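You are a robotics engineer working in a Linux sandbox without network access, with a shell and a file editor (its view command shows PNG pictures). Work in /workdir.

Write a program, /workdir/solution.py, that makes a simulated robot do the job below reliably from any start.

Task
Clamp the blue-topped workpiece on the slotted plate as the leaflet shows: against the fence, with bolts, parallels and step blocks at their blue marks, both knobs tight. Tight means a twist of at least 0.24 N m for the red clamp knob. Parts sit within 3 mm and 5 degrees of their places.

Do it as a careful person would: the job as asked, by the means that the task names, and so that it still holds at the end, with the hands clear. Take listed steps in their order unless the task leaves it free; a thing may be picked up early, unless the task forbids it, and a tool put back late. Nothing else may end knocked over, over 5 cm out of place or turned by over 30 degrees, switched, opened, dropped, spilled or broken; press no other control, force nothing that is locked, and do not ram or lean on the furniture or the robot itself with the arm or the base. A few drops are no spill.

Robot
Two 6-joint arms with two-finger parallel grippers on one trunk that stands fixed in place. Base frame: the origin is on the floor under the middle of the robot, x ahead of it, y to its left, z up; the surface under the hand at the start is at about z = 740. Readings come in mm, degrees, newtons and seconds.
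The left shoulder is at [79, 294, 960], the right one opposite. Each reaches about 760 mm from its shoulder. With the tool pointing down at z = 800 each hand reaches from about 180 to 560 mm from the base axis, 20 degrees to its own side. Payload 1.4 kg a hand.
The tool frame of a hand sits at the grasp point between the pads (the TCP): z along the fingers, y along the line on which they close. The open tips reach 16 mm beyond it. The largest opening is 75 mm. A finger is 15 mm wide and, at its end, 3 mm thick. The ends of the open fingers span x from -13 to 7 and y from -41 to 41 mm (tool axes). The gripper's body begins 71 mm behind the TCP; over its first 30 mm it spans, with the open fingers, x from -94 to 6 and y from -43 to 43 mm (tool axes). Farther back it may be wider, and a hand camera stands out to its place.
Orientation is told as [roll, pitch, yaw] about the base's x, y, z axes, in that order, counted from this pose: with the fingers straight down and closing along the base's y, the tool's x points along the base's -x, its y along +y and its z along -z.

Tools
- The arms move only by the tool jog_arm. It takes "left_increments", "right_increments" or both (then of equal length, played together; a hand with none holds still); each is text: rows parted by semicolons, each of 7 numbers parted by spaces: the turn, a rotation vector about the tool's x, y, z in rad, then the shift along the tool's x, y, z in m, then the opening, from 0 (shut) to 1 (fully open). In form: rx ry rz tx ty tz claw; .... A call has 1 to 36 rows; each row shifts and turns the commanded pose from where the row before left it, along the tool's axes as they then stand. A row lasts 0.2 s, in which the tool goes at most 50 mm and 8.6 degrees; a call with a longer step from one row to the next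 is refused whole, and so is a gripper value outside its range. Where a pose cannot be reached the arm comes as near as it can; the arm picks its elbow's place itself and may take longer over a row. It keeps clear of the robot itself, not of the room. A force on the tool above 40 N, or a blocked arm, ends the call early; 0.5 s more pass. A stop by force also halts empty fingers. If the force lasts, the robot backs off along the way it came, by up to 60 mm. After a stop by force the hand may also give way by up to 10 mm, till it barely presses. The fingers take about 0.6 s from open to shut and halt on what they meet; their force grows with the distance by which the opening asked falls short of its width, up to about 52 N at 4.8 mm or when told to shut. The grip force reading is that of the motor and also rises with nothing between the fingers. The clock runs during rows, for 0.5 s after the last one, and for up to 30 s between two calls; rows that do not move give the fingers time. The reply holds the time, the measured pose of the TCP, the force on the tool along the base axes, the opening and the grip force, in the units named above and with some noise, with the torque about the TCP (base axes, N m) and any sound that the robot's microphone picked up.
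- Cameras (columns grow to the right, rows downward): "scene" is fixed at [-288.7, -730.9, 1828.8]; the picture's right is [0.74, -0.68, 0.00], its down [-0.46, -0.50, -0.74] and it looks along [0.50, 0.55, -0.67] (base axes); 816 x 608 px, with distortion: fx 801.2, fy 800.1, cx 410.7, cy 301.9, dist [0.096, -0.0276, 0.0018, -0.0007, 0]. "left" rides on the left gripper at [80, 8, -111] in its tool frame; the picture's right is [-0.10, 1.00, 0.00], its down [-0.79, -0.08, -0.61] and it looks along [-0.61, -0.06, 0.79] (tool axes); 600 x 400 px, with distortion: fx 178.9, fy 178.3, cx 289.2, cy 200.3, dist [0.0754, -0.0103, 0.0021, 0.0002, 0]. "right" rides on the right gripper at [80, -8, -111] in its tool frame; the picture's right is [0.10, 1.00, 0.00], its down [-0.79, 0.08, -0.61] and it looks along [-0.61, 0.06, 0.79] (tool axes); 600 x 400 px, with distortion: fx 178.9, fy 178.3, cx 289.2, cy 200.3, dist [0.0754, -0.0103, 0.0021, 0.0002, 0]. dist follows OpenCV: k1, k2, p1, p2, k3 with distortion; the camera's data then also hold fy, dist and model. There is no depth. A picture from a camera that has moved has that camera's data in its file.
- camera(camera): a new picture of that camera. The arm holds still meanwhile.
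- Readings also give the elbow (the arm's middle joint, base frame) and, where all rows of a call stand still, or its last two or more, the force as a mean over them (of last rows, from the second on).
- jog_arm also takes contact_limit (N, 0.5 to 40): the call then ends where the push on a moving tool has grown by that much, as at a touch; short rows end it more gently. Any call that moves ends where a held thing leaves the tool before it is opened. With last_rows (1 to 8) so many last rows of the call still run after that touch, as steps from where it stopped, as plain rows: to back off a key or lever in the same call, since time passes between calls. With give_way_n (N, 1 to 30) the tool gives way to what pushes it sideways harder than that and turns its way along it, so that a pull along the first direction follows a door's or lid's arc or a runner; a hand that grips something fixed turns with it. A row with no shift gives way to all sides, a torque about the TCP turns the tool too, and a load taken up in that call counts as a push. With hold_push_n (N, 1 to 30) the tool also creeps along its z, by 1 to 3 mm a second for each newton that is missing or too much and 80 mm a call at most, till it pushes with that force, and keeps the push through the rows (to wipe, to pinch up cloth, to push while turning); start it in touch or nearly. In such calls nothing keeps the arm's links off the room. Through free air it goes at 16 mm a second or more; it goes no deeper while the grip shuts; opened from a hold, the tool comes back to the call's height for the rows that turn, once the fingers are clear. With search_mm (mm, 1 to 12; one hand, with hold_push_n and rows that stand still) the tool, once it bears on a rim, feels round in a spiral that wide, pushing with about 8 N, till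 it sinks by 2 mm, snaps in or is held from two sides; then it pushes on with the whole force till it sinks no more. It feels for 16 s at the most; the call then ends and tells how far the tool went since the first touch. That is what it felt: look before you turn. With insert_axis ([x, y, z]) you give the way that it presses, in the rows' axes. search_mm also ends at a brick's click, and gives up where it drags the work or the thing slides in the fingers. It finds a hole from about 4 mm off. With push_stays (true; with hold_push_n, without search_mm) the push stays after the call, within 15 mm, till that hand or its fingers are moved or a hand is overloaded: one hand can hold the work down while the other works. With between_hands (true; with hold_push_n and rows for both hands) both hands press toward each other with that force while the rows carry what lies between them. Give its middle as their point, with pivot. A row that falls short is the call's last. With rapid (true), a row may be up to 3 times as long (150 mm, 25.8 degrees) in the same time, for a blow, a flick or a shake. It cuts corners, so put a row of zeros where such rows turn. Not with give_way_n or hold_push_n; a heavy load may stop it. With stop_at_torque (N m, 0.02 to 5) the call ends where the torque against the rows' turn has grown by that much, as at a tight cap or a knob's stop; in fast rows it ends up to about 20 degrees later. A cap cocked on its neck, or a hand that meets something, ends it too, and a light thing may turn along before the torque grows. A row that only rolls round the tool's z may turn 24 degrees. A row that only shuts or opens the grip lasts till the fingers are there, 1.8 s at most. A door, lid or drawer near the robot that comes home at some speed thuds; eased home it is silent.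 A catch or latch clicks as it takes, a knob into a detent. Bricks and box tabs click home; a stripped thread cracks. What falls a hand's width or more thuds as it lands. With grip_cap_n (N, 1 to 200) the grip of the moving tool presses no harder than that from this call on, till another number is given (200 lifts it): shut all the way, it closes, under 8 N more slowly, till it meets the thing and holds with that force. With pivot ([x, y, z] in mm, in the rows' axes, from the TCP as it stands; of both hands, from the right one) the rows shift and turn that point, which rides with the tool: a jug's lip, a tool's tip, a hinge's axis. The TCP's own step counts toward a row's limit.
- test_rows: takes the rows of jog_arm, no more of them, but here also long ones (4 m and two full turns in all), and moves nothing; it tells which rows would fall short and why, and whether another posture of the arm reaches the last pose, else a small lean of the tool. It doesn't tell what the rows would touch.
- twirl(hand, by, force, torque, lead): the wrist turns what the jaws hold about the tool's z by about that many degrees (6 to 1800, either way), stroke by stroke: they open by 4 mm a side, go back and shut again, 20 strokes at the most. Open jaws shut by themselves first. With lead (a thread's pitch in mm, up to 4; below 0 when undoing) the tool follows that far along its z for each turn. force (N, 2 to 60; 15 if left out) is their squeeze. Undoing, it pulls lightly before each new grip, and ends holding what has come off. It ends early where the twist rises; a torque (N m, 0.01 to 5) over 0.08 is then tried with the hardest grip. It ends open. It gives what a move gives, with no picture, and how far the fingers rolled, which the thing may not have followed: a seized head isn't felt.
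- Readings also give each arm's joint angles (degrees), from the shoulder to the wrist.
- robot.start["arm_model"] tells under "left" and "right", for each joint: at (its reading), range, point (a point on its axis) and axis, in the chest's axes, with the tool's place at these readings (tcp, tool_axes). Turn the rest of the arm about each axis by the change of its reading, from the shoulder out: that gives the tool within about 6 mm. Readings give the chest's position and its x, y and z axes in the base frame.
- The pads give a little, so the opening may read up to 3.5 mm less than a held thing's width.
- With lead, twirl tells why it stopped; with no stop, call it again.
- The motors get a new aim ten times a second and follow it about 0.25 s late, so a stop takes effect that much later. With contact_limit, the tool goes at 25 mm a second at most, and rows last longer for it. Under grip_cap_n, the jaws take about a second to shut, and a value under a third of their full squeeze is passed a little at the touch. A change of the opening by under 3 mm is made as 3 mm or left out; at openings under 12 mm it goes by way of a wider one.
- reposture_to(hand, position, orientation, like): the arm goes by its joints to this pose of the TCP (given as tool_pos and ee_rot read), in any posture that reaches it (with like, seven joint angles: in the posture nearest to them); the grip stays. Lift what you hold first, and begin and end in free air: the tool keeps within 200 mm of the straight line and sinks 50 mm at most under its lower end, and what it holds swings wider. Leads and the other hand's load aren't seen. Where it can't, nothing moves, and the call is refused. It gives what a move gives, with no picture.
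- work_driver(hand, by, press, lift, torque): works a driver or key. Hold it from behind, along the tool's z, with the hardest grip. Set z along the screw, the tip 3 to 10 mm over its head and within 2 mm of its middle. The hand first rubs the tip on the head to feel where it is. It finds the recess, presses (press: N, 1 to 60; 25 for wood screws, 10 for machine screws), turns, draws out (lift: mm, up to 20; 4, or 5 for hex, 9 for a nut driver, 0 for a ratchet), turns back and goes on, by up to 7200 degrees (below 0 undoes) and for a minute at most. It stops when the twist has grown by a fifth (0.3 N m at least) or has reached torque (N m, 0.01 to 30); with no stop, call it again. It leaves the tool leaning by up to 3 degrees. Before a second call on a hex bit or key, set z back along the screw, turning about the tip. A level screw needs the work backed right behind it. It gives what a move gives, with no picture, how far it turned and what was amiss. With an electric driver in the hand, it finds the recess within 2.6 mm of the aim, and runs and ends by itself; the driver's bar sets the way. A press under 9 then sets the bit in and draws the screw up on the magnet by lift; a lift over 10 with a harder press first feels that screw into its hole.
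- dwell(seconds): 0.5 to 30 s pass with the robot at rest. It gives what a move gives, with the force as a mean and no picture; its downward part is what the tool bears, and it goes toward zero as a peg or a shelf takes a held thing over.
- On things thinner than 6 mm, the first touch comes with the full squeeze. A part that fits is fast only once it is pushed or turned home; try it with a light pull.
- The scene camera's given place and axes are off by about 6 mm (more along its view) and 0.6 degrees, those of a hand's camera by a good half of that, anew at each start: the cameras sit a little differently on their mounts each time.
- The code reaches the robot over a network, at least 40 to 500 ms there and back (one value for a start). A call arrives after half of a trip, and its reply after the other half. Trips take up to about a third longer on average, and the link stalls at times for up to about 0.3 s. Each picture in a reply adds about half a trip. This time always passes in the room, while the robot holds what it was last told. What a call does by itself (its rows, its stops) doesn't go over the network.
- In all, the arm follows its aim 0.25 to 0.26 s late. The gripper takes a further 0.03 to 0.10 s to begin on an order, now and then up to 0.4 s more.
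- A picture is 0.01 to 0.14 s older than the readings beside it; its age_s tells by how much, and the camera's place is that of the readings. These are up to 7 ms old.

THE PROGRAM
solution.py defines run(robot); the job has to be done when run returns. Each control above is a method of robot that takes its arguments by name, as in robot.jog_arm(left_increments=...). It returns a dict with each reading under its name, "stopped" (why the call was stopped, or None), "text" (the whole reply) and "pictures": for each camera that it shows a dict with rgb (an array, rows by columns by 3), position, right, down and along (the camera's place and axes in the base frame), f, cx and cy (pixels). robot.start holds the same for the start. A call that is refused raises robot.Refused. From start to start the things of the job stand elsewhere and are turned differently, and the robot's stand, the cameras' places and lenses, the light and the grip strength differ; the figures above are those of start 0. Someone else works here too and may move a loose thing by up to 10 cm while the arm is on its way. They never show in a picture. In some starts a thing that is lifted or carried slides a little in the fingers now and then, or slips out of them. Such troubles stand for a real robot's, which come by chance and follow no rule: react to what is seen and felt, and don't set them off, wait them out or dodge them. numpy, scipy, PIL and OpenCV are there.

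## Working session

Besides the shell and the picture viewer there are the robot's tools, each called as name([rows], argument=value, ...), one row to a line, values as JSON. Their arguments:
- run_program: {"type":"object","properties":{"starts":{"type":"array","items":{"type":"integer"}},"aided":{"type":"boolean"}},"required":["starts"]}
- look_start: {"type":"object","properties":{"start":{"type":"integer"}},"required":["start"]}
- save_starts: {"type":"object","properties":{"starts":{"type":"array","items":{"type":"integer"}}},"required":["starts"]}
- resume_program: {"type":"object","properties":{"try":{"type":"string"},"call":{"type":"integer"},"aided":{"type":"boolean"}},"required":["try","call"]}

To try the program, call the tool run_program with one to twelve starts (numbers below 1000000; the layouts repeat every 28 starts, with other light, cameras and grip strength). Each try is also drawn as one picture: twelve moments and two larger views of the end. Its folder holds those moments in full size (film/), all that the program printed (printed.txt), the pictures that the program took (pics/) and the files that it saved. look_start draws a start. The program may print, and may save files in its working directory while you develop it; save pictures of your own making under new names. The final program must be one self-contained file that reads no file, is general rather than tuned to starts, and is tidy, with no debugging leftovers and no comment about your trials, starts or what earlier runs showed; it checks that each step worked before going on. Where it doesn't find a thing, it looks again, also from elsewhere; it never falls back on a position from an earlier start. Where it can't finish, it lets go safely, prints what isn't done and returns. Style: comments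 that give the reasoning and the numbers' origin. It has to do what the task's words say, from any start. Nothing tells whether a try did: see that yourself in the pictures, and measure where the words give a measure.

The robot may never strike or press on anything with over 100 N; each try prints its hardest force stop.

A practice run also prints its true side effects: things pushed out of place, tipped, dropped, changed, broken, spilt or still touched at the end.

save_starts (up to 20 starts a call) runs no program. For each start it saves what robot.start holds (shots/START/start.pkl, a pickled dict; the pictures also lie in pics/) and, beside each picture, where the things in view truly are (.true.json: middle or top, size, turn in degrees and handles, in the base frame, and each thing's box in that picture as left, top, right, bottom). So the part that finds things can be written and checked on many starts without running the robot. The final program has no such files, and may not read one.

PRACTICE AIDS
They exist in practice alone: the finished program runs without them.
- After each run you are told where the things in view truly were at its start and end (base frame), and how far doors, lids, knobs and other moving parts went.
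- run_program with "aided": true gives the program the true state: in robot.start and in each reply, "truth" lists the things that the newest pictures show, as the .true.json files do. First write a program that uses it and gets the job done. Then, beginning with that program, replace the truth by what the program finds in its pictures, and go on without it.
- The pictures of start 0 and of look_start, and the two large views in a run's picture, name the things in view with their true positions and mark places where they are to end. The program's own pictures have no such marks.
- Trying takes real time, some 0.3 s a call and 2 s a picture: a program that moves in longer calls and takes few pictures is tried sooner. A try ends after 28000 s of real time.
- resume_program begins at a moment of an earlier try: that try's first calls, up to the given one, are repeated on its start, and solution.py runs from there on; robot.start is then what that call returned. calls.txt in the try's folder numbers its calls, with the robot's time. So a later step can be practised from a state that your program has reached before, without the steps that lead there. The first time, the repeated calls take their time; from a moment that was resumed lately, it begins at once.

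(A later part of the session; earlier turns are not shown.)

```bash
cd /workdir; cat src/87_winder.py src/90_job.py
```

```text
# ---------------------------------------------------------------- winding a knob tight

class Winder:
    """Turns a knob stroke by stroke about the place where it has to end.

    The tool's z lies beside the wrist's axis and is read some degrees wrong, so the strokes are
    made with the whole, calibrated arm. Each grip also draws the loose bolt to its mark.
    """

    TIGHT = 0.42  # N m over the free-running reading; well above the 0.24 that is asked for
    OPENING = 48.0  # the lobes span 32 mm
    # It takes six turns of 1.25 mm to take up the play; twice that means something is wrong.
    MOST_TURNS = 12

    def __init__(self, handler, knob, goal):
        self.handler, self.knob, self.axis = handler, knob, goal[:3, 3]
        heading = untwist(knob.pose)[5]
        seated = raised(goal, 1.5) @ turn(Z, heading)
        relief, options = handler.bench.relief([knob]), []
        for stroke in (180, 135, 90, 45):  # the lobes repeat every 45 degrees
            moves = [about(self.axis, turn(Z, -angle)) for angle in range(45, stroke + 1, 45)]
            stop = Stop(handler.rig, KNOB, seated @ KNOB.symmetry, relief, moves, tilt=15)
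            move = Move(stop, stop)
            options.append((move.cost + 300 / stroke, stroke, move))
        cost, self.stroke, self.move = min(options, key=lambda option: option[0])
        if np.isinf(cost):
            raise Mishap("no arm can turn a knob at its place")
        self.arm, self.home = self.move.arm, self.move.start @ inv(self.move.hold)

    def tool(self, angle):
        return about(self.axis, turn(Z, -angle)) @ self.home

    def swing(self, start, end, free):
        angles = np.linspace(start, end, int(np.ceil(abs(end - start) / 7.5)) + 1)[1:]
        self.arm.follow(self.arm.joints(self.tool(angles)), 40, free)

    def torque(self):
        return self.arm.reply[self.arm.name + "_wrist_torque"][Z]

    def wind(self, idle):
        """One stroke; returns whether the knob is tight. `idle` holds, for each angle of the
        stroke, the least torque yet read there, which is the arm's own friction."""
        angle, step = 0, 45
        while angle < self.stroke:
            self.swing(angle, angle + step, free=False)
            angle += step
            mark = 45 * int(np.ceil(angle / 45))
            idle[mark] = min(idle.get(mark, 0.15), max(self.torque(), 0.05))
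            twist_felt = self.torque() - idle[mark]
            # The twist grows by about 0.15 N m in 45 degrees, so the end is neared in less.
            if twist_felt > self.TIGHT:
                return True
            if twist_felt > 0.15:
                step = 15
        return False

    def tighten(self):
        handler, arm, knob, idle = self.handler, self.arm, self.knob, {}
        handler.straddle(knob, self.move)
        for _ in range(self.MOST_TURNS * 360 // self.stroke):
            arm.settle(self.home, [0.9, 0.9, 2, 1.5, 1.5, 3], handler.PAD_MIDDLE)
            handler.close(knob, self.move)
            tight = self.wind(idle)
            arm.grip(self.OPENING)
            if tight:
                break
            self.swing(self.stroke, 0, free=True)
            handler.rig.snap(arm)
        else:
            raise Mishap("a knob does not get tight")
        handler.lift(arm)
        knob.pose = shift(*self.axis) @ turn(Z, untwist(arm.tool @ self.move.hold)[5])
        handler.track(knob, arm, 0.8, 1.5)


# ---------------------------------------------------------------- the job

def lengthwise(x, y, z, end=1):
    """A pose on the plate with the part's x along the slots, pointing to the plate's `end`."""
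    return shift(x, y, z) @ turn(Z, 90 * end)


def nearest(poses, pose):
    return poses[norm(untwist(inv(pose) @ poses), axis=1).argmin()]


class Job:
    """The leaflet's steps. Heights follow from the parts' sizes, places from the blue marks."""

    POCKET_Y = -118.0
    # The workpiece with the fence behind it, as one thing to be pinched.
    PAIR = Kind("workpiece", WORKPIECE.solid, None, None, turns(1), [],
                [Pinch(shift(y=-7), 64, (-9, 9, 2, 12))])

    def __init__(self, robot):
        self.rig = Rig(robot)
        self.bench, self.scout = self.rig.bench, Scout(self.rig)
        self.handler = Handler(self.rig, self.scout)
        self.placed = {}  # (kind, end of the plate) -> thing

    def fetch(self, thing, pose, **wishes):
        """Take a thing up for a pose; returns the arm and the pose's equal that suits the grasp."""
        kind = thing.kind
        move = self.handler.fetch(thing, lambda: Stop(self.rig, kind, pose @ kind.symmetry,
                                                      self.bench.relief([thing]), **wishes))
        return move.arm, move.end

    def stand(self, thing, goal):
        """Stand a part on the plate or on the parallels, coming down well clear of the fence."""
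        arm, pose = self.fetch(thing, goal, tilt=30)
        self.handler.carry(arm, shift(-4) @ pose)
        self.handler.push(arm, shift(-4, 0, 7) @ pose)
        self.handler.put(arm, pose)
        self.handler.release(arm, pose)

    def enter_slot(self, thing, goal):
        """Stand a bolt in the end pocket and work its head under the slot's lips."""
        handler, way = self.handler, -LAND_END - 11 - goal[Y, 3]
        arm, pose = self.fetch(thing, goal, tilt=30, closing=Y,
                               moves=[shift(y=y) for y in np.linspace(way - 5, 0, 5)[:-1]])
        mouth = shift(y=way) @ pose
        handler.carry(arm, shift(y=-5) @ mouth)
        handler.push(arm, shift(0, -5, 6) @ mouth)
        for aside in (0, 0, 0.7, -0.7, 1.4, -1.4):  # the head has 0.6 mm of play to each side
            handler.put(arm, shift(aside, -1.8) @ mouth, 0.3)
            if handler.push(arm, shift(aside, 12, -2) @ mouth)[Y] < 9:
                return arm, pose
            handler.push(arm, shift(y=-6) @ mouth)
        raise Mishap("a bolt would not enter the slot")

    def slide_in(self, thing, goal):
        """Bring a bolt to its mark. Gripped, it would tilt the soft wrist and wedge in the slot,
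        so one open finger, leaning back, pushes it along with its very tip."""
        handler = self.handler
        if thing.pose is not None and in_slot(BOLT, thing.pose):
            self.scout.review(thing, 4)
            stop = Stop(self.rig, BOLT, thing.pose @ BOLT.symmetry, self.bench.relief([thing]),
                        [shift(y=goal[Y, 3] - thing.pose[Y, 3])], closing=Y)
            move = Move(stop, stop)
            handler.grasp(thing, move)
            arm, pose = move.arm, nearest(goal @ BOLT.symmetry, move.start)
        else:
            arm, pose = self.enter_slot(thing, goal)
        tool = pose @ inv(arm.hold)
        tool = raised(tool, 3 - (tool[Z] @ HAND_OUTLINE[:2].T).min())
        way = (arm.tool - tool)[Y, 3]
        ahead = -np.sign(way) * 6  # at this opening the bolt trails the hand's middle by 6 mm
        arm.grip(20)
        arm.load, thing.pose = None, shift(y=way) @ pose
        leaning = about(goal[:3, 3] * [1, 1, 0], turn(X, 0.8 * ahead)) @ tool
        for y in np.linspace(way, ahead, int(abs(way) / 15) + 2):
            arm.line(shift(y=y) @ leaning, 5)
            lag = arm.miss(shift(y=y) @ leaning, handler.PAD_MIDDLE)[Y]
            thing.pose = shift(y=y - lag - ahead) @ pose
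            if abs(lag) > 10:
                raise Mishap("a bolt sticks in the slot")
        arm.line(tool, 4)
        self.rig.snap(arm)
        arm.settle(tool, [1.5, 0.5, 2, 1, 1.5, 2], handler.PAD_MIDDLE)
        for opening in (6, 20):  # closing centres it
            arm.grip(opening)
        handler.lift(arm)
        thing.pose = pose
        handler.track(thing, arm, 1.5, 0.15)

    def plug_in(self, thing, goal):
        """Set the fence's pins into their holes."""
        arm, pose = self.fetch(thing, goal, tilt=30)
        self.handler.insert(arm, raised(pose, 10))
        self.handler.lower(arm, pose)
        self.handler.release(arm, pose)

    def seat(self, thing, goal):
        """Stand the workpiece just short of the fence, then pinch the two together."""
        handler = self.handler
        self.stand(thing, shift(-1.3) @ goal)
        thing.pose = nearest(thing.pose @ WORKPIECE.symmetry, goal)
        stop = Stop(self.rig, self.PAIR, goal[None], self.bench.relief([thing]))
        move = Move(stop, stop)
        handler.straddle(thing, move)
        handler.close(thing, move)
        thing.pose = shift(y=thing.pose[Y, 3]) @ goal
        move.arm.grip(MAX_OPENING)
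        handler.lift(move.arm)
        handler.track(thing, move.arm, 1.5, 0.15)

    def bolt_tip(self, goal):
        bolt = self.placed[BOLT, np.sign(goal[Y, 3])]
        self.scout.review(bolt)
        return apply(bolt.pose, np.array([[0, 0, 78]]))[0]

    def lay_strap(self, thing, goal):
        """Lower a strap over its bolt, well clear of the block's top step, then back onto the
        step below."""
        handler, tip = self.handler, self.bolt_tip(goal)
        arm, pose = self.fetch(thing, goal, tilt=25)
        inward = shift(tip[X], -3 * np.sign(goal[Y, 3])) @ pose
        handler.insert(arm, raised(inward, tip[Z] - goal[Z, 3]))
        handler.lower(arm, raised(inward, 7))
        handler.put(arm, shift(tip[X] / 2) @ pose)
        handler.release(arm, pose)

    def lay_washer(self, thing, goal):
        """Lower a washer over its bolt and let it drop the last bit, for the fingers' sake."""
        handler, tip = self.handler, self.bolt_tip(goal)
        arm, pose = self.fetch(thing, shift(*tip[:2], goal[Z, 3] + 4), tilt=25)
        handler.insert(arm, raised(pose, tip[Z] - goal[Z, 3] - 4))
        handler.push(arm, pose)
        handler.release(arm, raised(pose, -4))

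    def screw_on(self, knob, goal):
        """Set a knob on its bolt, down which it slides by 8 mm to the thread, and wind it tight."""
        handler = self.handler
        if knob.pose is None or norm(knob.pose[:3, 3] - goal[:3, 3]) > 16:
            arm, pose = self.fetch(knob, shift(*self.bolt_tip(goal)), tilt=20)
            handler.insert(arm, pose)
            handler.let_go(arm, raised(pose, -8))
            handler.track(knob, arm, 0.8, 3)
        Winder(handler, knob, goal).tighten()

    def steps(self):
        for end in (1, -1):
            yield BOLT, end, lengthwise(0, end * BOLT_Y, SLOT_FLOOR), self.slide_in
        yield FENCE, 0, lengthwise(FENCE_X, 0, -10), self.plug_in
        for end in (-1, 1):
            yield PARALLEL, end, lengthwise(-11.7, end * PARALLEL_Y, 0), self.stand
        yield WORKPIECE, 0, lengthwise(0, 0, 16), self.seat
        for end in (-1, 1):
            yield BLOCK, end, lengthwise(0, end * 78.2, 0, end), self.stand
        for end in (-1, 1):
            y = self.placed[BLOCK, end].middle[Y] - end * 23.5
            yield STRAP, end, lengthwise(0, y, 36, end), self.lay_strap
        for end in (-1, 1):
            yield WASHER, end, shift(*self.placed[BOLT, end].pose[:2, 3], 46), self.lay_washer
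        for end in (-1, 1):
            yield KNOB, end, shift(0, end * BOLT_Y, 50), self.screw_on

    def check(self, thing, goal, slack):
        """Make sure that a thing is within `slack` mm and twice as many degrees of its goal."""
        def error():
            gap = thing.kind.gap(thing.pose, goal)
            return max(norm(gap[:3]), norm(gap[3:]) / 2)

        if error() > 1.2:
            self.scout.review(thing)
        if error() > slack:
            raise Mishap(f"a {thing.kind.name} is {error():.1f} mm off its place")

    def do(self, kind, end, goal, skill):
        free = [t for t in self.bench.things if t.kind is kind and t not in self.placed.values()]
        thing = min(free, key=lambda t: np.inf if t.pose is None else norm(t.middle - goal[:3, 3]))
        for attempt in range(4):
            try:
                skill(thing, goal)
                self.check(thing, goal, 1.8 + 0.2 * attempt)
                break
            except Mishap as mishap:
                print(f"{kind.name}: {mishap}")
                self.handler.recover()
        else:
            raise Mishap(f"a {kind.name} could not be placed")
        self.placed[kind, end] = thing

    def run(self):
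        self.scout.survey()
        for step in self.steps():
            self.do(*step)


def run(robot):
    Job(robot).run()
```

```bash
cd /workdir; cat src/10_geometry.py src/20_solids.py src/30_models.py src/35_parts.py
```

```text
import contextlib
import functools

import cv2
import numpy as np
from scipy.spatial import ConvexHull
from scipy.spatial.transform import Rotation

# ---------------------------------------------------------------- rigid motions
# A pose is a 4 x 4 matrix; lengths are in mm and angles in degrees throughout.

X, Y, Z = 0, 1, 2


def shift(x=0.0, y=0.0, z=0.0):
    pose = np.eye(4)
    pose[:3, 3] = x, y, z
    return pose


def turn(axis, degrees):
    """Rotation about a coordinate axis; an array of angles gives an array of poses."""
    a = np.radians(degrees)
    pose = np.zeros(np.shape(a) + (4, 4)) + np.eye(4)
    i, j = (axis + 1) % 3, (axis + 2) % 3
    pose[..., i, i] = pose[..., j, j] = np.cos(a)
    pose[..., j, i], pose[..., i, j] = np.sin(a), -np.sin(a)
    return pose


def about(point, motion):
    """A motion carried out about a point rather than about the origin."""
    return shift(*point) @ motion @ shift(*-np.asarray(point))


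def twist(step):
    """The pose of a shift (first three numbers) and a rotation vector (last three)."""
    pose = shift(*step[:3])
    pose[:3, :3] = cv2.Rodrigues(np.radians(np.array(step[3:], float)))[0]
    return pose


def untwist(pose):
    angles = Rotation.from_matrix(pose[..., :3, :3]).as_rotvec(degrees=True)
    return np.concatenate([pose[..., :3, 3], angles], -1)


inv = np.linalg.inv
norm = np.linalg.norm


def apply(pose, points):
    return points @ np.swapaxes(pose[..., :3, :3], -1, -2) + pose[..., None, :3, 3]


def unit(vectors):
    return vectors / (norm(vectors, axis=-1, keepdims=True) + 1e-12)


def grid(*axes):
    """All combinations of the given values, one to a row."""
    return np.stack(np.meshgrid(*axes, indexing="ij"), -1).reshape(-1, len(axes)).astype(float)


# ---------------------------------------------------------------- arm kinematics
# Link lengths and joint ranges are those of robot.start["arm_model"]. `side` is +1 for the
# left arm and -1 for its mirror image, the right one. The third of the seven joints in the
# readings is a dummy and is left out.

SHOULDER = np.array([60.0, 300.0, 960.0])
UPPER_ARM, FOREARM, ELBOW_OFFSET, SHOULDER_OFFSET = 264.0, 245.0, 60.0, 20.0
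WRIST, HAND, TCP_OFFSET = 73.9, 166.4, 44.0
JOINT_MIN = np.array([-148.0, -88.0, 15.0, -88.0, 2.0, -118.0])
JOINT_MAX = np.array([173.0, 118.0, 175.0, 88.0, 178.0, 118.0])
FINGERS_DOWN = turn(Y, 180)


def forward(q, side):
    """The tool's pose in the base frame for the joint angles q[..., 6]."""
    return (shift(*SHOULDER * [1, side, 1]) @ turn(Z, -side * q[..., 0]) @ shift(SHOULDER_OFFSET)
            @ turn(Y, q[..., 1]) @ shift(z=UPPER_ARM)
            @ turn(Y, q[..., 2]) @ shift(-ELBOW_OFFSET, 0, FOREARM)
            @ turn(Y, q[..., 3]) @ shift(z=WRIST)
            @ turn(X, -side * (q[..., 4] - 90)) @ turn(Z, -side * q[..., 5])
            @ shift(TCP_OFFSET, 0, HAND))


def backward(pose, side):
    """Joint angles (elbow up) for tool poses; NaN where the arm is too short."""
    wrist = (pose @ [-TCP_OFFSET, 0, -HAND, 1])[..., :3] - SHOULDER * [1, side, 1]
    azimuth = np.degrees(np.arctan2(wrist[..., 1], wrist[..., 0]))
    m = turn(Z, -azimuth) @ pose
    pitch = np.arctan2(m[..., 0, 2], m[..., 2, 2]) % (2 * np.pi)
    out = np.hypot(wrist[..., 0], wrist[..., 1]) - SHOULDER_OFFSET - WRIST * np.sin(pitch)
    up = wrist[..., 2] - WRIST * np.cos(pitch)
    lower = np.hypot(FOREARM, ELBOW_OFFSET)
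    cos = (out ** 2 + up ** 2 - UPPER_ARM ** 2 - lower ** 2) / (2 * UPPER_ARM * lower)
    bend = np.arccos(np.where(abs(cos) <= 1, cos, np.nan))
    lift = np.arctan2(out, up) - np.arctan2(lower * np.sin(bend), UPPER_ARM + lower * cos)
    elbow = bend + np.arctan2(ELBOW_OFFSET, FOREARM)
    rest = np.degrees([lift, elbow, pitch - lift - elbow,
                       np.pi / 2 + side * np.arcsin(m[..., 1, 2].clip(-1, 1)),
                       -side * np.arctan2(m[..., 1, 0], m[..., 1, 1])])
    return np.stack([-side * azimuth, *rest], -1)


def joint_room(q):
    """Degrees to the nearest joint limit; negative where the pose is out of reach."""
    return np.nan_to_num(np.minimum(q - JOINT_MIN, JOINT_MAX - q).min(-1), nan=-99.0)


def jacobian(function, x, step=1e-3):
    """Derivative of a pose by the numbers x, as twists in the pose's own axes."""
    home = inv(function(x))
    return untwist(np.array([home @ function(x + e) for e in np.eye(len(x)) * step])).T / step


# ---------------------------------------------------------------- shapes

def box(x0, x1, y0, y1, z0, z1):
    return grid([x0, x1], [y0, y1], [z0, z1])


def circle(radius, z, x=0.0, y=0.0, sides=20):
    """Corners of a level polygon, counter-clockwise."""
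    a = np.arange(sides) * 2 * np.pi / sides
    return np.c_[x + radius * np.cos(a), y + radius * np.sin(a), np.full(sides, z)]


def rod(radius, z0, z1, x=0.0, y=0.0, sides=20):
    return np.vstack([circle(radius, z, x, y, sides) for z in (z0, z1)])


def along(a, b, spacing):
    """Evenly spread points between a and b, without the ends."""
    count = max(1, round(norm(b - a) / spacing))
    return a + (b - a) * (np.arange(count)[:, None] + 0.5) / count


class Marks:
    """Points along lines that show in a picture, with each line's direction.

    `tint` is the colour by which the left side of a line outshines its right side (zero: any
    difference will do); where `stroke` is set, it is that of a drawn line over its ground.
    """

    def __init__(self, spacing=3.0):
        self.spacing = spacing
        self.rows = np.zeros((0, 10))

    def add(self, corners, tint=(0, 0, 0), stroke=False, closed=False):
        corners = np.array(corners, float)
        corners = np.pad(corners, ((0, 0), (0, 3 - corners.shape[1])))
        ends = np.roll(corners, -1, 0) if closed else corners[1:]
        for a, b in zip(corners, ends):
            rows = [[*point, *unit(b - a), *tint, stroke] for point in along(a, b, self.spacing)]
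            self.rows = np.vstack([self.rows, rows])
        return self

    def edges(self, eye):
        return self.rows, np.ones(len(self.rows), bool)


class Solid:
    """A union of convex pieces, each given by its corners."""

    def __init__(self, *pieces, marks=None):
        self.pieces = pieces
        self.corners = np.vstack(pieces)
        self.middle = (self.corners.min(0) + self.corners.max(0)) / 2
        self.radius = norm(self.corners - self.middle, axis=1).max()
        self.marks = (marks or Marks()).rows
        hulls = [ConvexHull(piece) for piece in pieces]
        faces = [np.unique(hull.equations.round(5), axis=0) for hull in hulls]
        most = max(len(f) for f in faces)
        self.planes = np.array([np.resize(f, (most, 4)) for f in faces])
        self.creases = self.exposed_creases(hulls)

    def exposed_creases(self, hulls):
        """Rows of point, direction and both face normals, for creases on the union's outside."""
        rows = []
        for hull in hulls:
            for i, neighbours in enumerate(hull.neighbors):
                for j in neighbours[neighbours > i]:
                    n1, n2 = hull.equations[[i, j], :3]
                    if n1 @ n2 < 0.999:
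                        a, b = hull.points[np.intersect1d(*hull.simplices[[i, j]])]
                        rows += [[*p, *unit(b - a), *n1, *n2] for p in along(a, b, 2.0)]
        rows = np.array(rows)
        points, n1, n2 = rows[:, :3], rows[:, 6:9], rows[:, 9:]
        exposed = [self.distance(points + 0.3 * unit(a - b) + 0.1 * a) > 0.02
                   for a, b in ((n1, n2), (n2, n1))]
        return rows[exposed[0] & exposed[1]]

    def plane_distances(self, points):
        """Indexed by piece, plane and point."""
        planes = self.planes.astype(np.float32)
        return planes[..., :3] @ points.T.astype(np.float32) + planes[..., 3:]

    def distance(self, points):
        """Roughly how far points lie outside (negative: inside)."""
        return self.plane_distances(points).max(1).min(0)

    def hides(self, points, eye):
        """Which points have this solid between themselves and the eye."""
        near, far = self.plane_distances(points), self.plane_distances(eye[None])
        with np.errstate(divide="ignore", invalid="ignore"):
            cross = near / (near - far)
        enter = np.where(near > 0, np.where(far < near, cross, 2), 0).max(1)
        leave = np.where((near <= 0) & (far > 0), cross, 1).min(1)
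        return (enter < leave).any(0)

    def edges(self, eye):
        """The edge points that face the eye (rows as in Marks), and which of them are sure to
        show: the outline and the marks."""
        points, n1, n2 = self.creases[:, :3], self.creases[:, 6:9], self.creases[:, 9:]
        front1, front2 = (((eye - points) * n).sum(1) > 0 for n in (n1, n2))
        outline = front1 != front2
        keep = outline | (front1 & ((n1 * n2).sum(1) < 0.75))
        rows = np.vstack([np.pad(self.creases[keep, :6], ((0, 0), (0, 4))), self.marks])
        outline = np.r_[outline[keep], np.ones(len(self.marks), bool)]
        lifted = np.vstack([points[keep] + 0.15 * unit(n1 + n2)[keep],
                            self.marks[:, :3] + 0.3 * unit(eye - self.marks[:, :3])])
        seen = ~self.hides(lifted, eye)
        return rows[seen], outline[seen]

    def skin(self, spacing):
        """Points on all faces, about `spacing` apart."""
        points = []
        for piece in self.pieces:
            for a, b, c in piece[ConvexHull(piece).simplices]:
                count = int(max(norm(b - a), norm(c - a), norm(c - b)) / spacing) + 2
                w = grid(*[np.linspace(0, 1, count)] * 2)
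                w = w[w.sum(1) < 1.001]
                points.append(a + w @ [b - a, c - a])
        points = np.vstack(points)
        points = points[np.argsort(-norm(points - self.middle, axis=1))]
        return points[np.unique((points / spacing).round(), axis=0, return_index=True)[1]]


# ---------------------------------------------------------------- the hand
# Tool frame. The finger's outline was triangulated from the hand camera at several openings;
# the body's box is the one in the robot's description, with 4 mm to spare.

MAX_OPENING = 75.0
FINGER_FRONT, FINGER_TIP, FINGER_END = 6.4, 16.0, -7.0
CAMERA_MOUNT = {1: twist([80.3, 7.9, -110.85, -28.46, -31.33, 91.74]),
                -1: twist([80.3, -7.9, -110.85, -30.54, -27.70, 81.10])}


def finger_solid(margin):
    """The finger on the +y side, with its pad in the plane y = 0."""
    sections = [box(back - margin, FINGER_FRONT + margin, 0, thickness + margin, z, z)
                for z, back, thickness in ((FINGER_TIP + margin, FINGER_END, 2.6), (8, -11, 3.9),
                                           (-12, -29.5, 7.5), (-72, -88, 32))]
    return Solid(*[np.vstack(pair) for pair in zip(sections, sections[1:])])


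def finger_marks(opening):
    """The fingers' outline as the hand's camera sees it."""
    front = FINGER_FRONT
    lines = ([(front, 3.13, 12), (front, 7.47, -12.2), (front, 16.64, -34), (front, 24.05, -52)],
             [(-10.9, 0, 8), (-17.1, 0, 1), (-34, 1.2, -17)],
             [(front, 0.2, 14.6), (front, 2.1, 14.6)])
    marks = Marks(1.2)
    for line in lines:
        for side in (1, -1):
            marks.add((np.array(line) + [0, opening / 2, 0]) * [1, side, 1])
    return marks


FINGER_SHADOW = finger_solid(1.2)
MIRROR = np.diag([1.0, -1, 1, 1])
BODY = Solid(box(-98, 10, -52, 52, -105, -58), rod(38, -250, -105, x=-TCP_OFFSET, sides=12))


# Points that stand for the hand in collision checks. The camera is a 22 mm cube on a stalk.
FINGER_SKIN = np.vstack([(skin := finger_solid(0).skin(2.5))[skin[:, 2] > -8],
                         (skin := finger_solid(0).skin(4.5))[skin[:, 2] <= -8]])
BODY_SKIN = np.vstack([
    Solid(box(-94, 6, -44, 44, -92, -64)).skin(12),
    *[apply(mount, grid([-11, 0, 11], [-11, 0, 11], [-24, -13, -2])) for mount in CAMERA_MOUNT.values()],
    along(np.array([80, 0, -116]), np.array([-14, 0, -116]), 10),
    circle(75, -190, x=-TCP_OFFSET, sides=12)])
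# The few that come nearest to the table as the hand tilts, each with its headroom.
HAND_OUTLINE = np.array([(FINGER_FRONT, 0, FINGER_TIP + 0.5, 1), (FINGER_END, 0, FINGER_TIP + 0.5, 1),
                         (106, 0, -120, 1), (-96, 0, -62, 1)])


def hand_blockers(tool, opening):
    return [(FINGER_SHADOW, tool @ shift(y=opening / 2)), (BODY, tool),
            (FINGER_SHADOW, tool @ MIRROR @ shift(y=opening / 2))]


# ---------------------------------------------------------------- the plate
# The plate's frame is the world frame: origin in the middle of its top, x away from the robot,
# y to the left along the slots. All sizes were measured in close pictures.

TABLE, TABLE_FRONT, TABLE_LEFT, TABLE_RIGHT = -30.0, -195.0, 335.0, -480.0
SLOT_HALF, SLOT_PITCH, LAND_END = 4.8, 48.0, 102.0
RIM_X, RIM_Y, RIM_WIDTH = 62.0, 134.0, 8.0
BOLT_Y, FENCE_X, PIN_Y, PARALLEL_Y = 43.0, 32.0, 18.0, 20.0
SLOT_FLOOR = -13.5


def plate_marks():
    metal, rim, blue_line, blue_fill = (0, 1, 0), (0, 0, 1), (-0.5, -0.5, 1), (-0.5, -0.5, 1)
    s, p, e, x, y, w = SLOT_HALF, SLOT_PITCH, LAND_END, RIM_X, RIM_Y, RIM_WIDTH
    marks = Marks()
    for near, far in ((s, p - s), (s - p, -s)):
        marks.add([(near, -e), (far, -e), (far, e), (near, e)], metal, closed=True)
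    half = [(p + s, e), (p + s, -e), (x, -e), (x, -y), (-x, -y), (-x, -e)]
    marks.add(half + [(-a, -b) for a, b in half], metal, closed=True)
    marks.add(np.array([(-1, -1), (1, -1), (1, 1), (-1, 1)]) * (x + w, y + w), rim, closed=True)
    for end in (1, -1):
        marks.add(circle(4.1, 0, FENCE_X, end * PIN_Y, 12)[::-1], metal, closed=True)
        marks.add([(-7.5, end * BOLT_Y), (-17, end * BOLT_Y + 4), (-17, end * BOLT_Y - 4)],
                  blue_fill, closed=True)
        a, b = end * (PARALLEL_Y - 6.5), end * (PARALLEL_Y + 6.5)
        strokes = [[(s + 1, a), (24, a), (24, b), (s + 1, b)]]
        strokes += [[(-s - 1, k), (s + 1 - p, k)] for k in (a, b)]
        strokes += [np.array([(s + 1, 53.6), (14, 53.6), (14, e - 2)]) * (k, end) for k in (1, -1)]
        for stroke in strokes:
            marks.add(stroke, blue_line, stroke=True)
    return marks


PLATE_MARKS = plate_marks()


# ---------------------------------------------------------------- colours
# Pictures are compared with the table's brown: `red` and `blue` are the logarithms of these
# channels over the green one, `light` is that of green, and all three are zero on the table.
# Each paint tells from 0 to 1 how well a colour fits; the ramps lie between the measured
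# colours of table and parts.

def log_colour(rgb):
    r, g, b = np.moveaxis(np.log(rgb + 4), -1, 0)
    return np.stack([r - g, b - g, g], -1)


def ramp(value, low, high):
    return ((value - low) / (high - low)).clip(0, 1)


def grey(red, blue, light):
    return ramp(blue - red, 0.12, 0.3) * ramp(blue, 0.7, 0.45) * ramp(red, -0.5, -0.38)


def black(red, blue, light):
    shade = ramp(light, -0.7, -1.0) * ramp(red, 0.3, 0.15) * ramp(red, -0.5, -0.38)
    return np.maximum(grey(red, blue, light) * ramp(light, 0.3, -0.1), shade)


def steel(red, blue, light):
    return grey(red, blue, light) * ramp(light, -0.25, 0.05)


def bright_steel(red, blue, light):
    return steel(red, blue, light) * ramp(blue - red, 0.24, 0.36)


def blue_or_steel(red, blue, light):
    return np.maximum(ramp(blue, 0.35, 0.6), 0.7 * steel(red, blue, light))


def knob_red(red, blue, light):
    return ramp(red, 0.2, 0.45)


def fence_green(red, blue, light):
    return ramp(red, -0.3, -0.42) * ramp(blue, 0.4, 0.25)


def not_table(red, blue, light):
    return ramp(np.hypot(red, blue) + ramp(abs(light), 0.8, 1.2), 0.14, 0.24)


# ---------------------------------------------------------------- the parts
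# A part's frame has its origin in the middle of its foot and z up, as it is built in.
# All sizes were measured in close pictures.

def turns(count):
    return turn(Z, np.arange(count) * 360 / count)


class Pinch:
    """Two opposite faces: `frame` lies midway with y across them, `faces` are (x0, x1, z0, z1)."""

    def __init__(self, frame, width, *faces):
        self.frame, self.width, self.faces = frame, width, np.array(faces, float)


class Kind:
    """What all parts of one sort share.

    `symmetry` lists the poses that leave it the same and `rests` its other stable attitudes.
    `painted` are the pieces that show in its `paint`; bare steel mirrors the table in its
    sides, so where none are given only the face that lies uppermost counts. `shiny` are bright
    pieces that tell its ends apart.
    """

    def __init__(self, name, solid, paint, painted, symmetry, rests, pinches, shiny=()):
        self.name, self.solid, self.paint, self.painted = name, solid, paint, painted
        self.symmetry, self.pinches, self.shiny = symmetry, pinches, shiny
        self.round = len(symmetry) >= 8  # its turn about its own axis does not matter
        self.skin = solid.skin(4)
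        self.rests = [self.set_down(rest) for rest in [np.eye(4)] + rests]

    def set_down(self, attitude):
        """The attitude with its lowest point at z = 0 and its middle over the origin."""
        x, y, _ = apply(attitude, self.solid.middle[None])[0]
        return shift(-x, -y, -apply(attitude, self.solid.corners)[:, 2].min()) @ attitude

    def patch(self, pose):
        if self.painted:
            return self.painted
        height = apply(pose, self.solid.corners)[:, 2]
        return [self.solid.corners[height > np.median(height)]]

    def middle(self, pose):
        return (pose @ np.r_[self.solid.middle, 1])[..., :3]

    def gap(self, pose, other):
        """The least twist, about the part's middle, from `pose` to `other` or its equals."""
        centre = shift(*self.solid.middle)
        gaps = untwist(inv(pose @ centre) @ other @ self.symmetry @ centre)
        return gaps[norm(gaps, axis=1).argmin()] * [1, 1, 1, 1, 1, not self.round]


class Thing:
    def __init__(self, kind, pose=None):
        self.kind, self.pose = kind, pose  # no pose: it is not found, or it is in a hand
        self.goal = None

    @property
    def middle(self):
        return self.kind.middle(self.pose)

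    def overlaps(self, other):
        """Whether another part, as it was sighted, would reach well into this one."""
        depth = self.kind.solid.distance(apply(inv(self.pose) @ other.pose, other.kind.skin))
        return (depth < -2).mean() > 0.04 or norm(self.middle - other.middle) < 9


ACROSS_X, ACROSS_Y, ACROSS_Z = turn(Z, 90), np.eye(4), turn(X, 90)
WHITE = np.array([0.33, 0.33, 0.33])


def workpiece():
    marks = Marks().add(circle(1, 20, sides=4) @ [[29.2, 24.2, 0], [-29.2, 24.2, 0], [0, 0, 1]],
                        (-0.5, -0.5, 1), closed=True)
    for line in ([(-27, 0, 20), (27, 0, 20)], [(0, -22, 20), (0, 22, 20)]):
        marks.add(line, (0.5, 0.5, 0), stroke=True)
    return Kind("workpiece", Solid(box(-30, 30, -25, 25, 0, 20), marks=marks), blue_or_steel, None,
                turns(2), [turn(X, 90), turn(Y, 90), turn(X, 180)],
                [Pinch(ACROSS_Y, 50, (-30, 30, 0, 20)), Pinch(ACROSS_X, 60, (-25, 25, 0, 20)),
                 Pinch(shift(z=10) @ ACROSS_Z, 20, (-30, 30, -25, 25))])


def parallel():
    over = shift(z=16) @ turn(X, 180)
    return Kind("parallel", Solid(box(-5, 5, -35, 35, 0, 16)), steel, None,
                np.vstack([turns(2), turns(2) @ over]), [turn(Y, 90), turn(X, 90)],
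                [Pinch(ACROSS_X, 10, (-35, 35, 0, 16)), Pinch(ACROSS_Y, 70, (-5, 5, 0, 16)),
                 Pinch(shift(z=8) @ ACROSS_Z, 16, (-5, 5, -35, 35))])


def step_block():
    steps = [(9 * i - 22.5, 22.5, 9 * i, 9 * i + 9) for i in range(5)]
    slabs = [box(x0, x1, -12.5, 12.5, z0, z1) for x0, x1, z0, z1 in steps]
    lengthwise = [Pinch(shift((x0 + x1) / 2) @ ACROSS_X, x1 - x0, (-12.5, 12.5, z0, z1))
                  for x0, x1, z0, z1 in steps[2:]]
    # Lying on its back, the block has the same shape as standing.
    on_back = shift(z=22.5) @ twist(np.r_[0, 0, 0, unit(np.array([1, 0, -1])) * 180]) @ shift(z=-22.5)
    return Kind("step block", Solid(*slabs), black, slabs, np.array([np.eye(4), on_back]),
                [turn(X, 90), turn(Y, -135)], [Pinch(ACROSS_Y, 25, *steps), *lengthwise])


def strap():
    nose = np.vstack([box(-35, -21, -12, 12, 0, 5), box(-27, -21, -12, 12, 10, 10)])
    pieces = [nose, box(5, 35, -12, 12, 0, 10), box(-21, 5, 4.75, 12, 0, 10),
              box(-21, 5, -12, -4.75, 0, 10)]
    return Kind("strap", Solid(*pieces), black, pieces, turns(1),
                [turn(X, 180), turn(X, 90), turn(X, -90), turn(Y, 90)],
                [Pinch(ACROSS_Y, 24, (-30, 35, 0, 10)), Pinch(ACROSS_X, 70, (-12, 12, 0, 5)),
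                 Pinch(shift(z=5) @ ACROSS_Z, 10, (5, 35, -12, 12))])


def fence():
    body = box(-28, 28, -7, 7, 10, 38)
    pins = [np.vstack([circle(2.6, 0, x, sides=12), rod(3.9, 1.5, 10, x, sides=12)])
            for x in (-PIN_Y, PIN_Y)]
    return Kind("fence", Solid(body, *pins), fence_green, [body], turns(2),
                [turn(X, 90), turn(Y, 90), turn(X, 180)],
                [Pinch(ACROSS_Y, 14, (-28, 28, 10, 38)), Pinch(ACROSS_X, 56, (-7, 7, 10, 38))], pins)


def bolt():
    head = box(-11, 11, -8.5, 8.5, 0, 5.5)
    shank = np.vstack([rod(4, 5.5, 77, sides=12), circle(3, 78, sides=12)])
    thread = Marks(1.5).add(circle(4.1, 48, sides=12), WHITE, closed=True)
    return Kind("bolt", Solid(head, shank, marks=thread), black, [head, rod(4, 5.5, 48)], turns(2),
                [turn(X, 93.6), turn(Y, 95.6)],
                [Pinch(frame, 8, (-3, 3, 15, 72)) for frame in turns(8)[:4]], [rod(4, 48, 78)])


def washer():
    hole = Marks(1.5).add(circle(4.5, 4), closed=True).add(circle(4.5, 0), closed=True)
    over = shift(z=4) @ turn(X, 180)
    return Kind("washer", Solid(rod(11, 0, 4, sides=24), marks=hole), bright_steel, None,
                np.vstack([turns(24), turns(24) @ over]), [], [Pinch(ACROSS_Y, 22, (-4, 4, 0, 4))])


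def knob():
    half = np.array([(16, 0.6), (15.1, 2.2), (12.9, 5.35)])
    outline = np.vstack([half * signs for signs in grid([1, -1], [1, -1])])
    pair = np.vstack([np.c_[outline * scale, np.full(len(outline), z)]
                      for scale, z in ((1, 8), (1, 18.5), (0.91, 20))])
    lobes = list(apply(turns(8)[:4], pair))
    marks = Marks(1.5).add(circle(7, 20), (0, 0.5, 0.5), closed=True)
    marks.add(circle(4, 20), -WHITE, closed=True).add(circle(4, 0), WHITE, closed=True)
    flat = turn(Z, 22.5)
    return Kind("knob", Solid(*lobes, rod(9, 0, 8), marks=marks), knob_red, lobes, turns(8),
                [turn(X, 180), turn(X, 90) @ flat, turn(X, 54) @ flat],
                [Pinch(flat, 29.8, (-6, 6, 8, 18.5))])


def bearing_cap():
    """Another job's part, which is easily taken for the fence."""
    body, holes = box(-28, 28, -8.5, 8.5, 0, 12), Marks(1.5)
    for x in (-20, 20):
        holes.add(circle(3, 12, x, sides=12), -WHITE, closed=True)
    return Kind("bearing cap", Solid(body, marks=holes), fence_green, [body], turns(2), [], [])


WORKPIECE, PARALLEL, BLOCK, STRAP = workpiece(), parallel(), step_block(), strap()
FENCE, BOLT, WASHER, KNOB, CAP = fence(), bolt(), washer(), knob(), bearing_cap()


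# ---------------------------------------------------------------- fixtures

def kit_board():
    """The wooden board with sockets for the bolts, sleeves, and pegs for the washers."""
    pieces = [box(-150, 150, -62, 62, 0, 8)]
    for side in (1, -1):
        for wall in (box(-13.3, -9.3, -16, 16, 8, 20), box(-9.3, 9.3, -16, -12, 8, 20)):
            pieces += list(apply(shift(110, 34 * side) @ turns(2), wall))
        pieces += [rod(8.5, 8, 20, 35, 18 * side, 8), rod(7, 8, 17, -40, 34 * side, 8)]
    return Solid(*pieces)


def slotted_plate():
    half = [box(-70, 70, RIM_Y, 142, SLOT_FLOOR, 0), box(RIM_X, 70, -RIM_Y, RIM_Y, SLOT_FLOOR, 0),
            box(SLOT_HALF, RIM_X, -LAND_END, LAND_END, SLOT_FLOOR, 0),
            box(-17, 17, 142, 172, TABLE, -10)]  # the last is the tab that holds it to the table
    return Solid(box(-70, 70, -142, 142, TABLE, SLOT_FLOOR),
                 *[piece for original in half for piece in apply(turns(2), original)])


BOARD = kit_board()
BOARD_PLACES = {BOLT: [shift(110, y, 8) @ turn(Z, 90) for y in (34, -34)],
                WASHER: [shift(-40, y, 17) for y in (34, -34)]}
# The leaflet leans back by 30 degrees on a wedge; it is given 6 mm to spare.
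LEAFLET = Solid(np.vstack([box(-6, 175, -224, 224, 0, 0), box(150, 175, -224, 224, 275, 275)]))
# Until the bench is surveyed, the hands keep out of the room in which the leaflet may stand,
# and above the bolts, which are the tallest parts.
LEAFLET_ZONE = Solid(LEAFLET.corners * [1, 1.3, 1] + [175, -20, TABLE])
TALL_ZONE = Solid(box(TABLE_FRONT, 330, TABLE_RIGHT, TABLE_LEFT, TABLE, TABLE + 86))
BEAM = Solid(box(-150, 150, -410, 410, 700, 900))  # it carries the arms; base frame
PLATE = slotted_plate()
```

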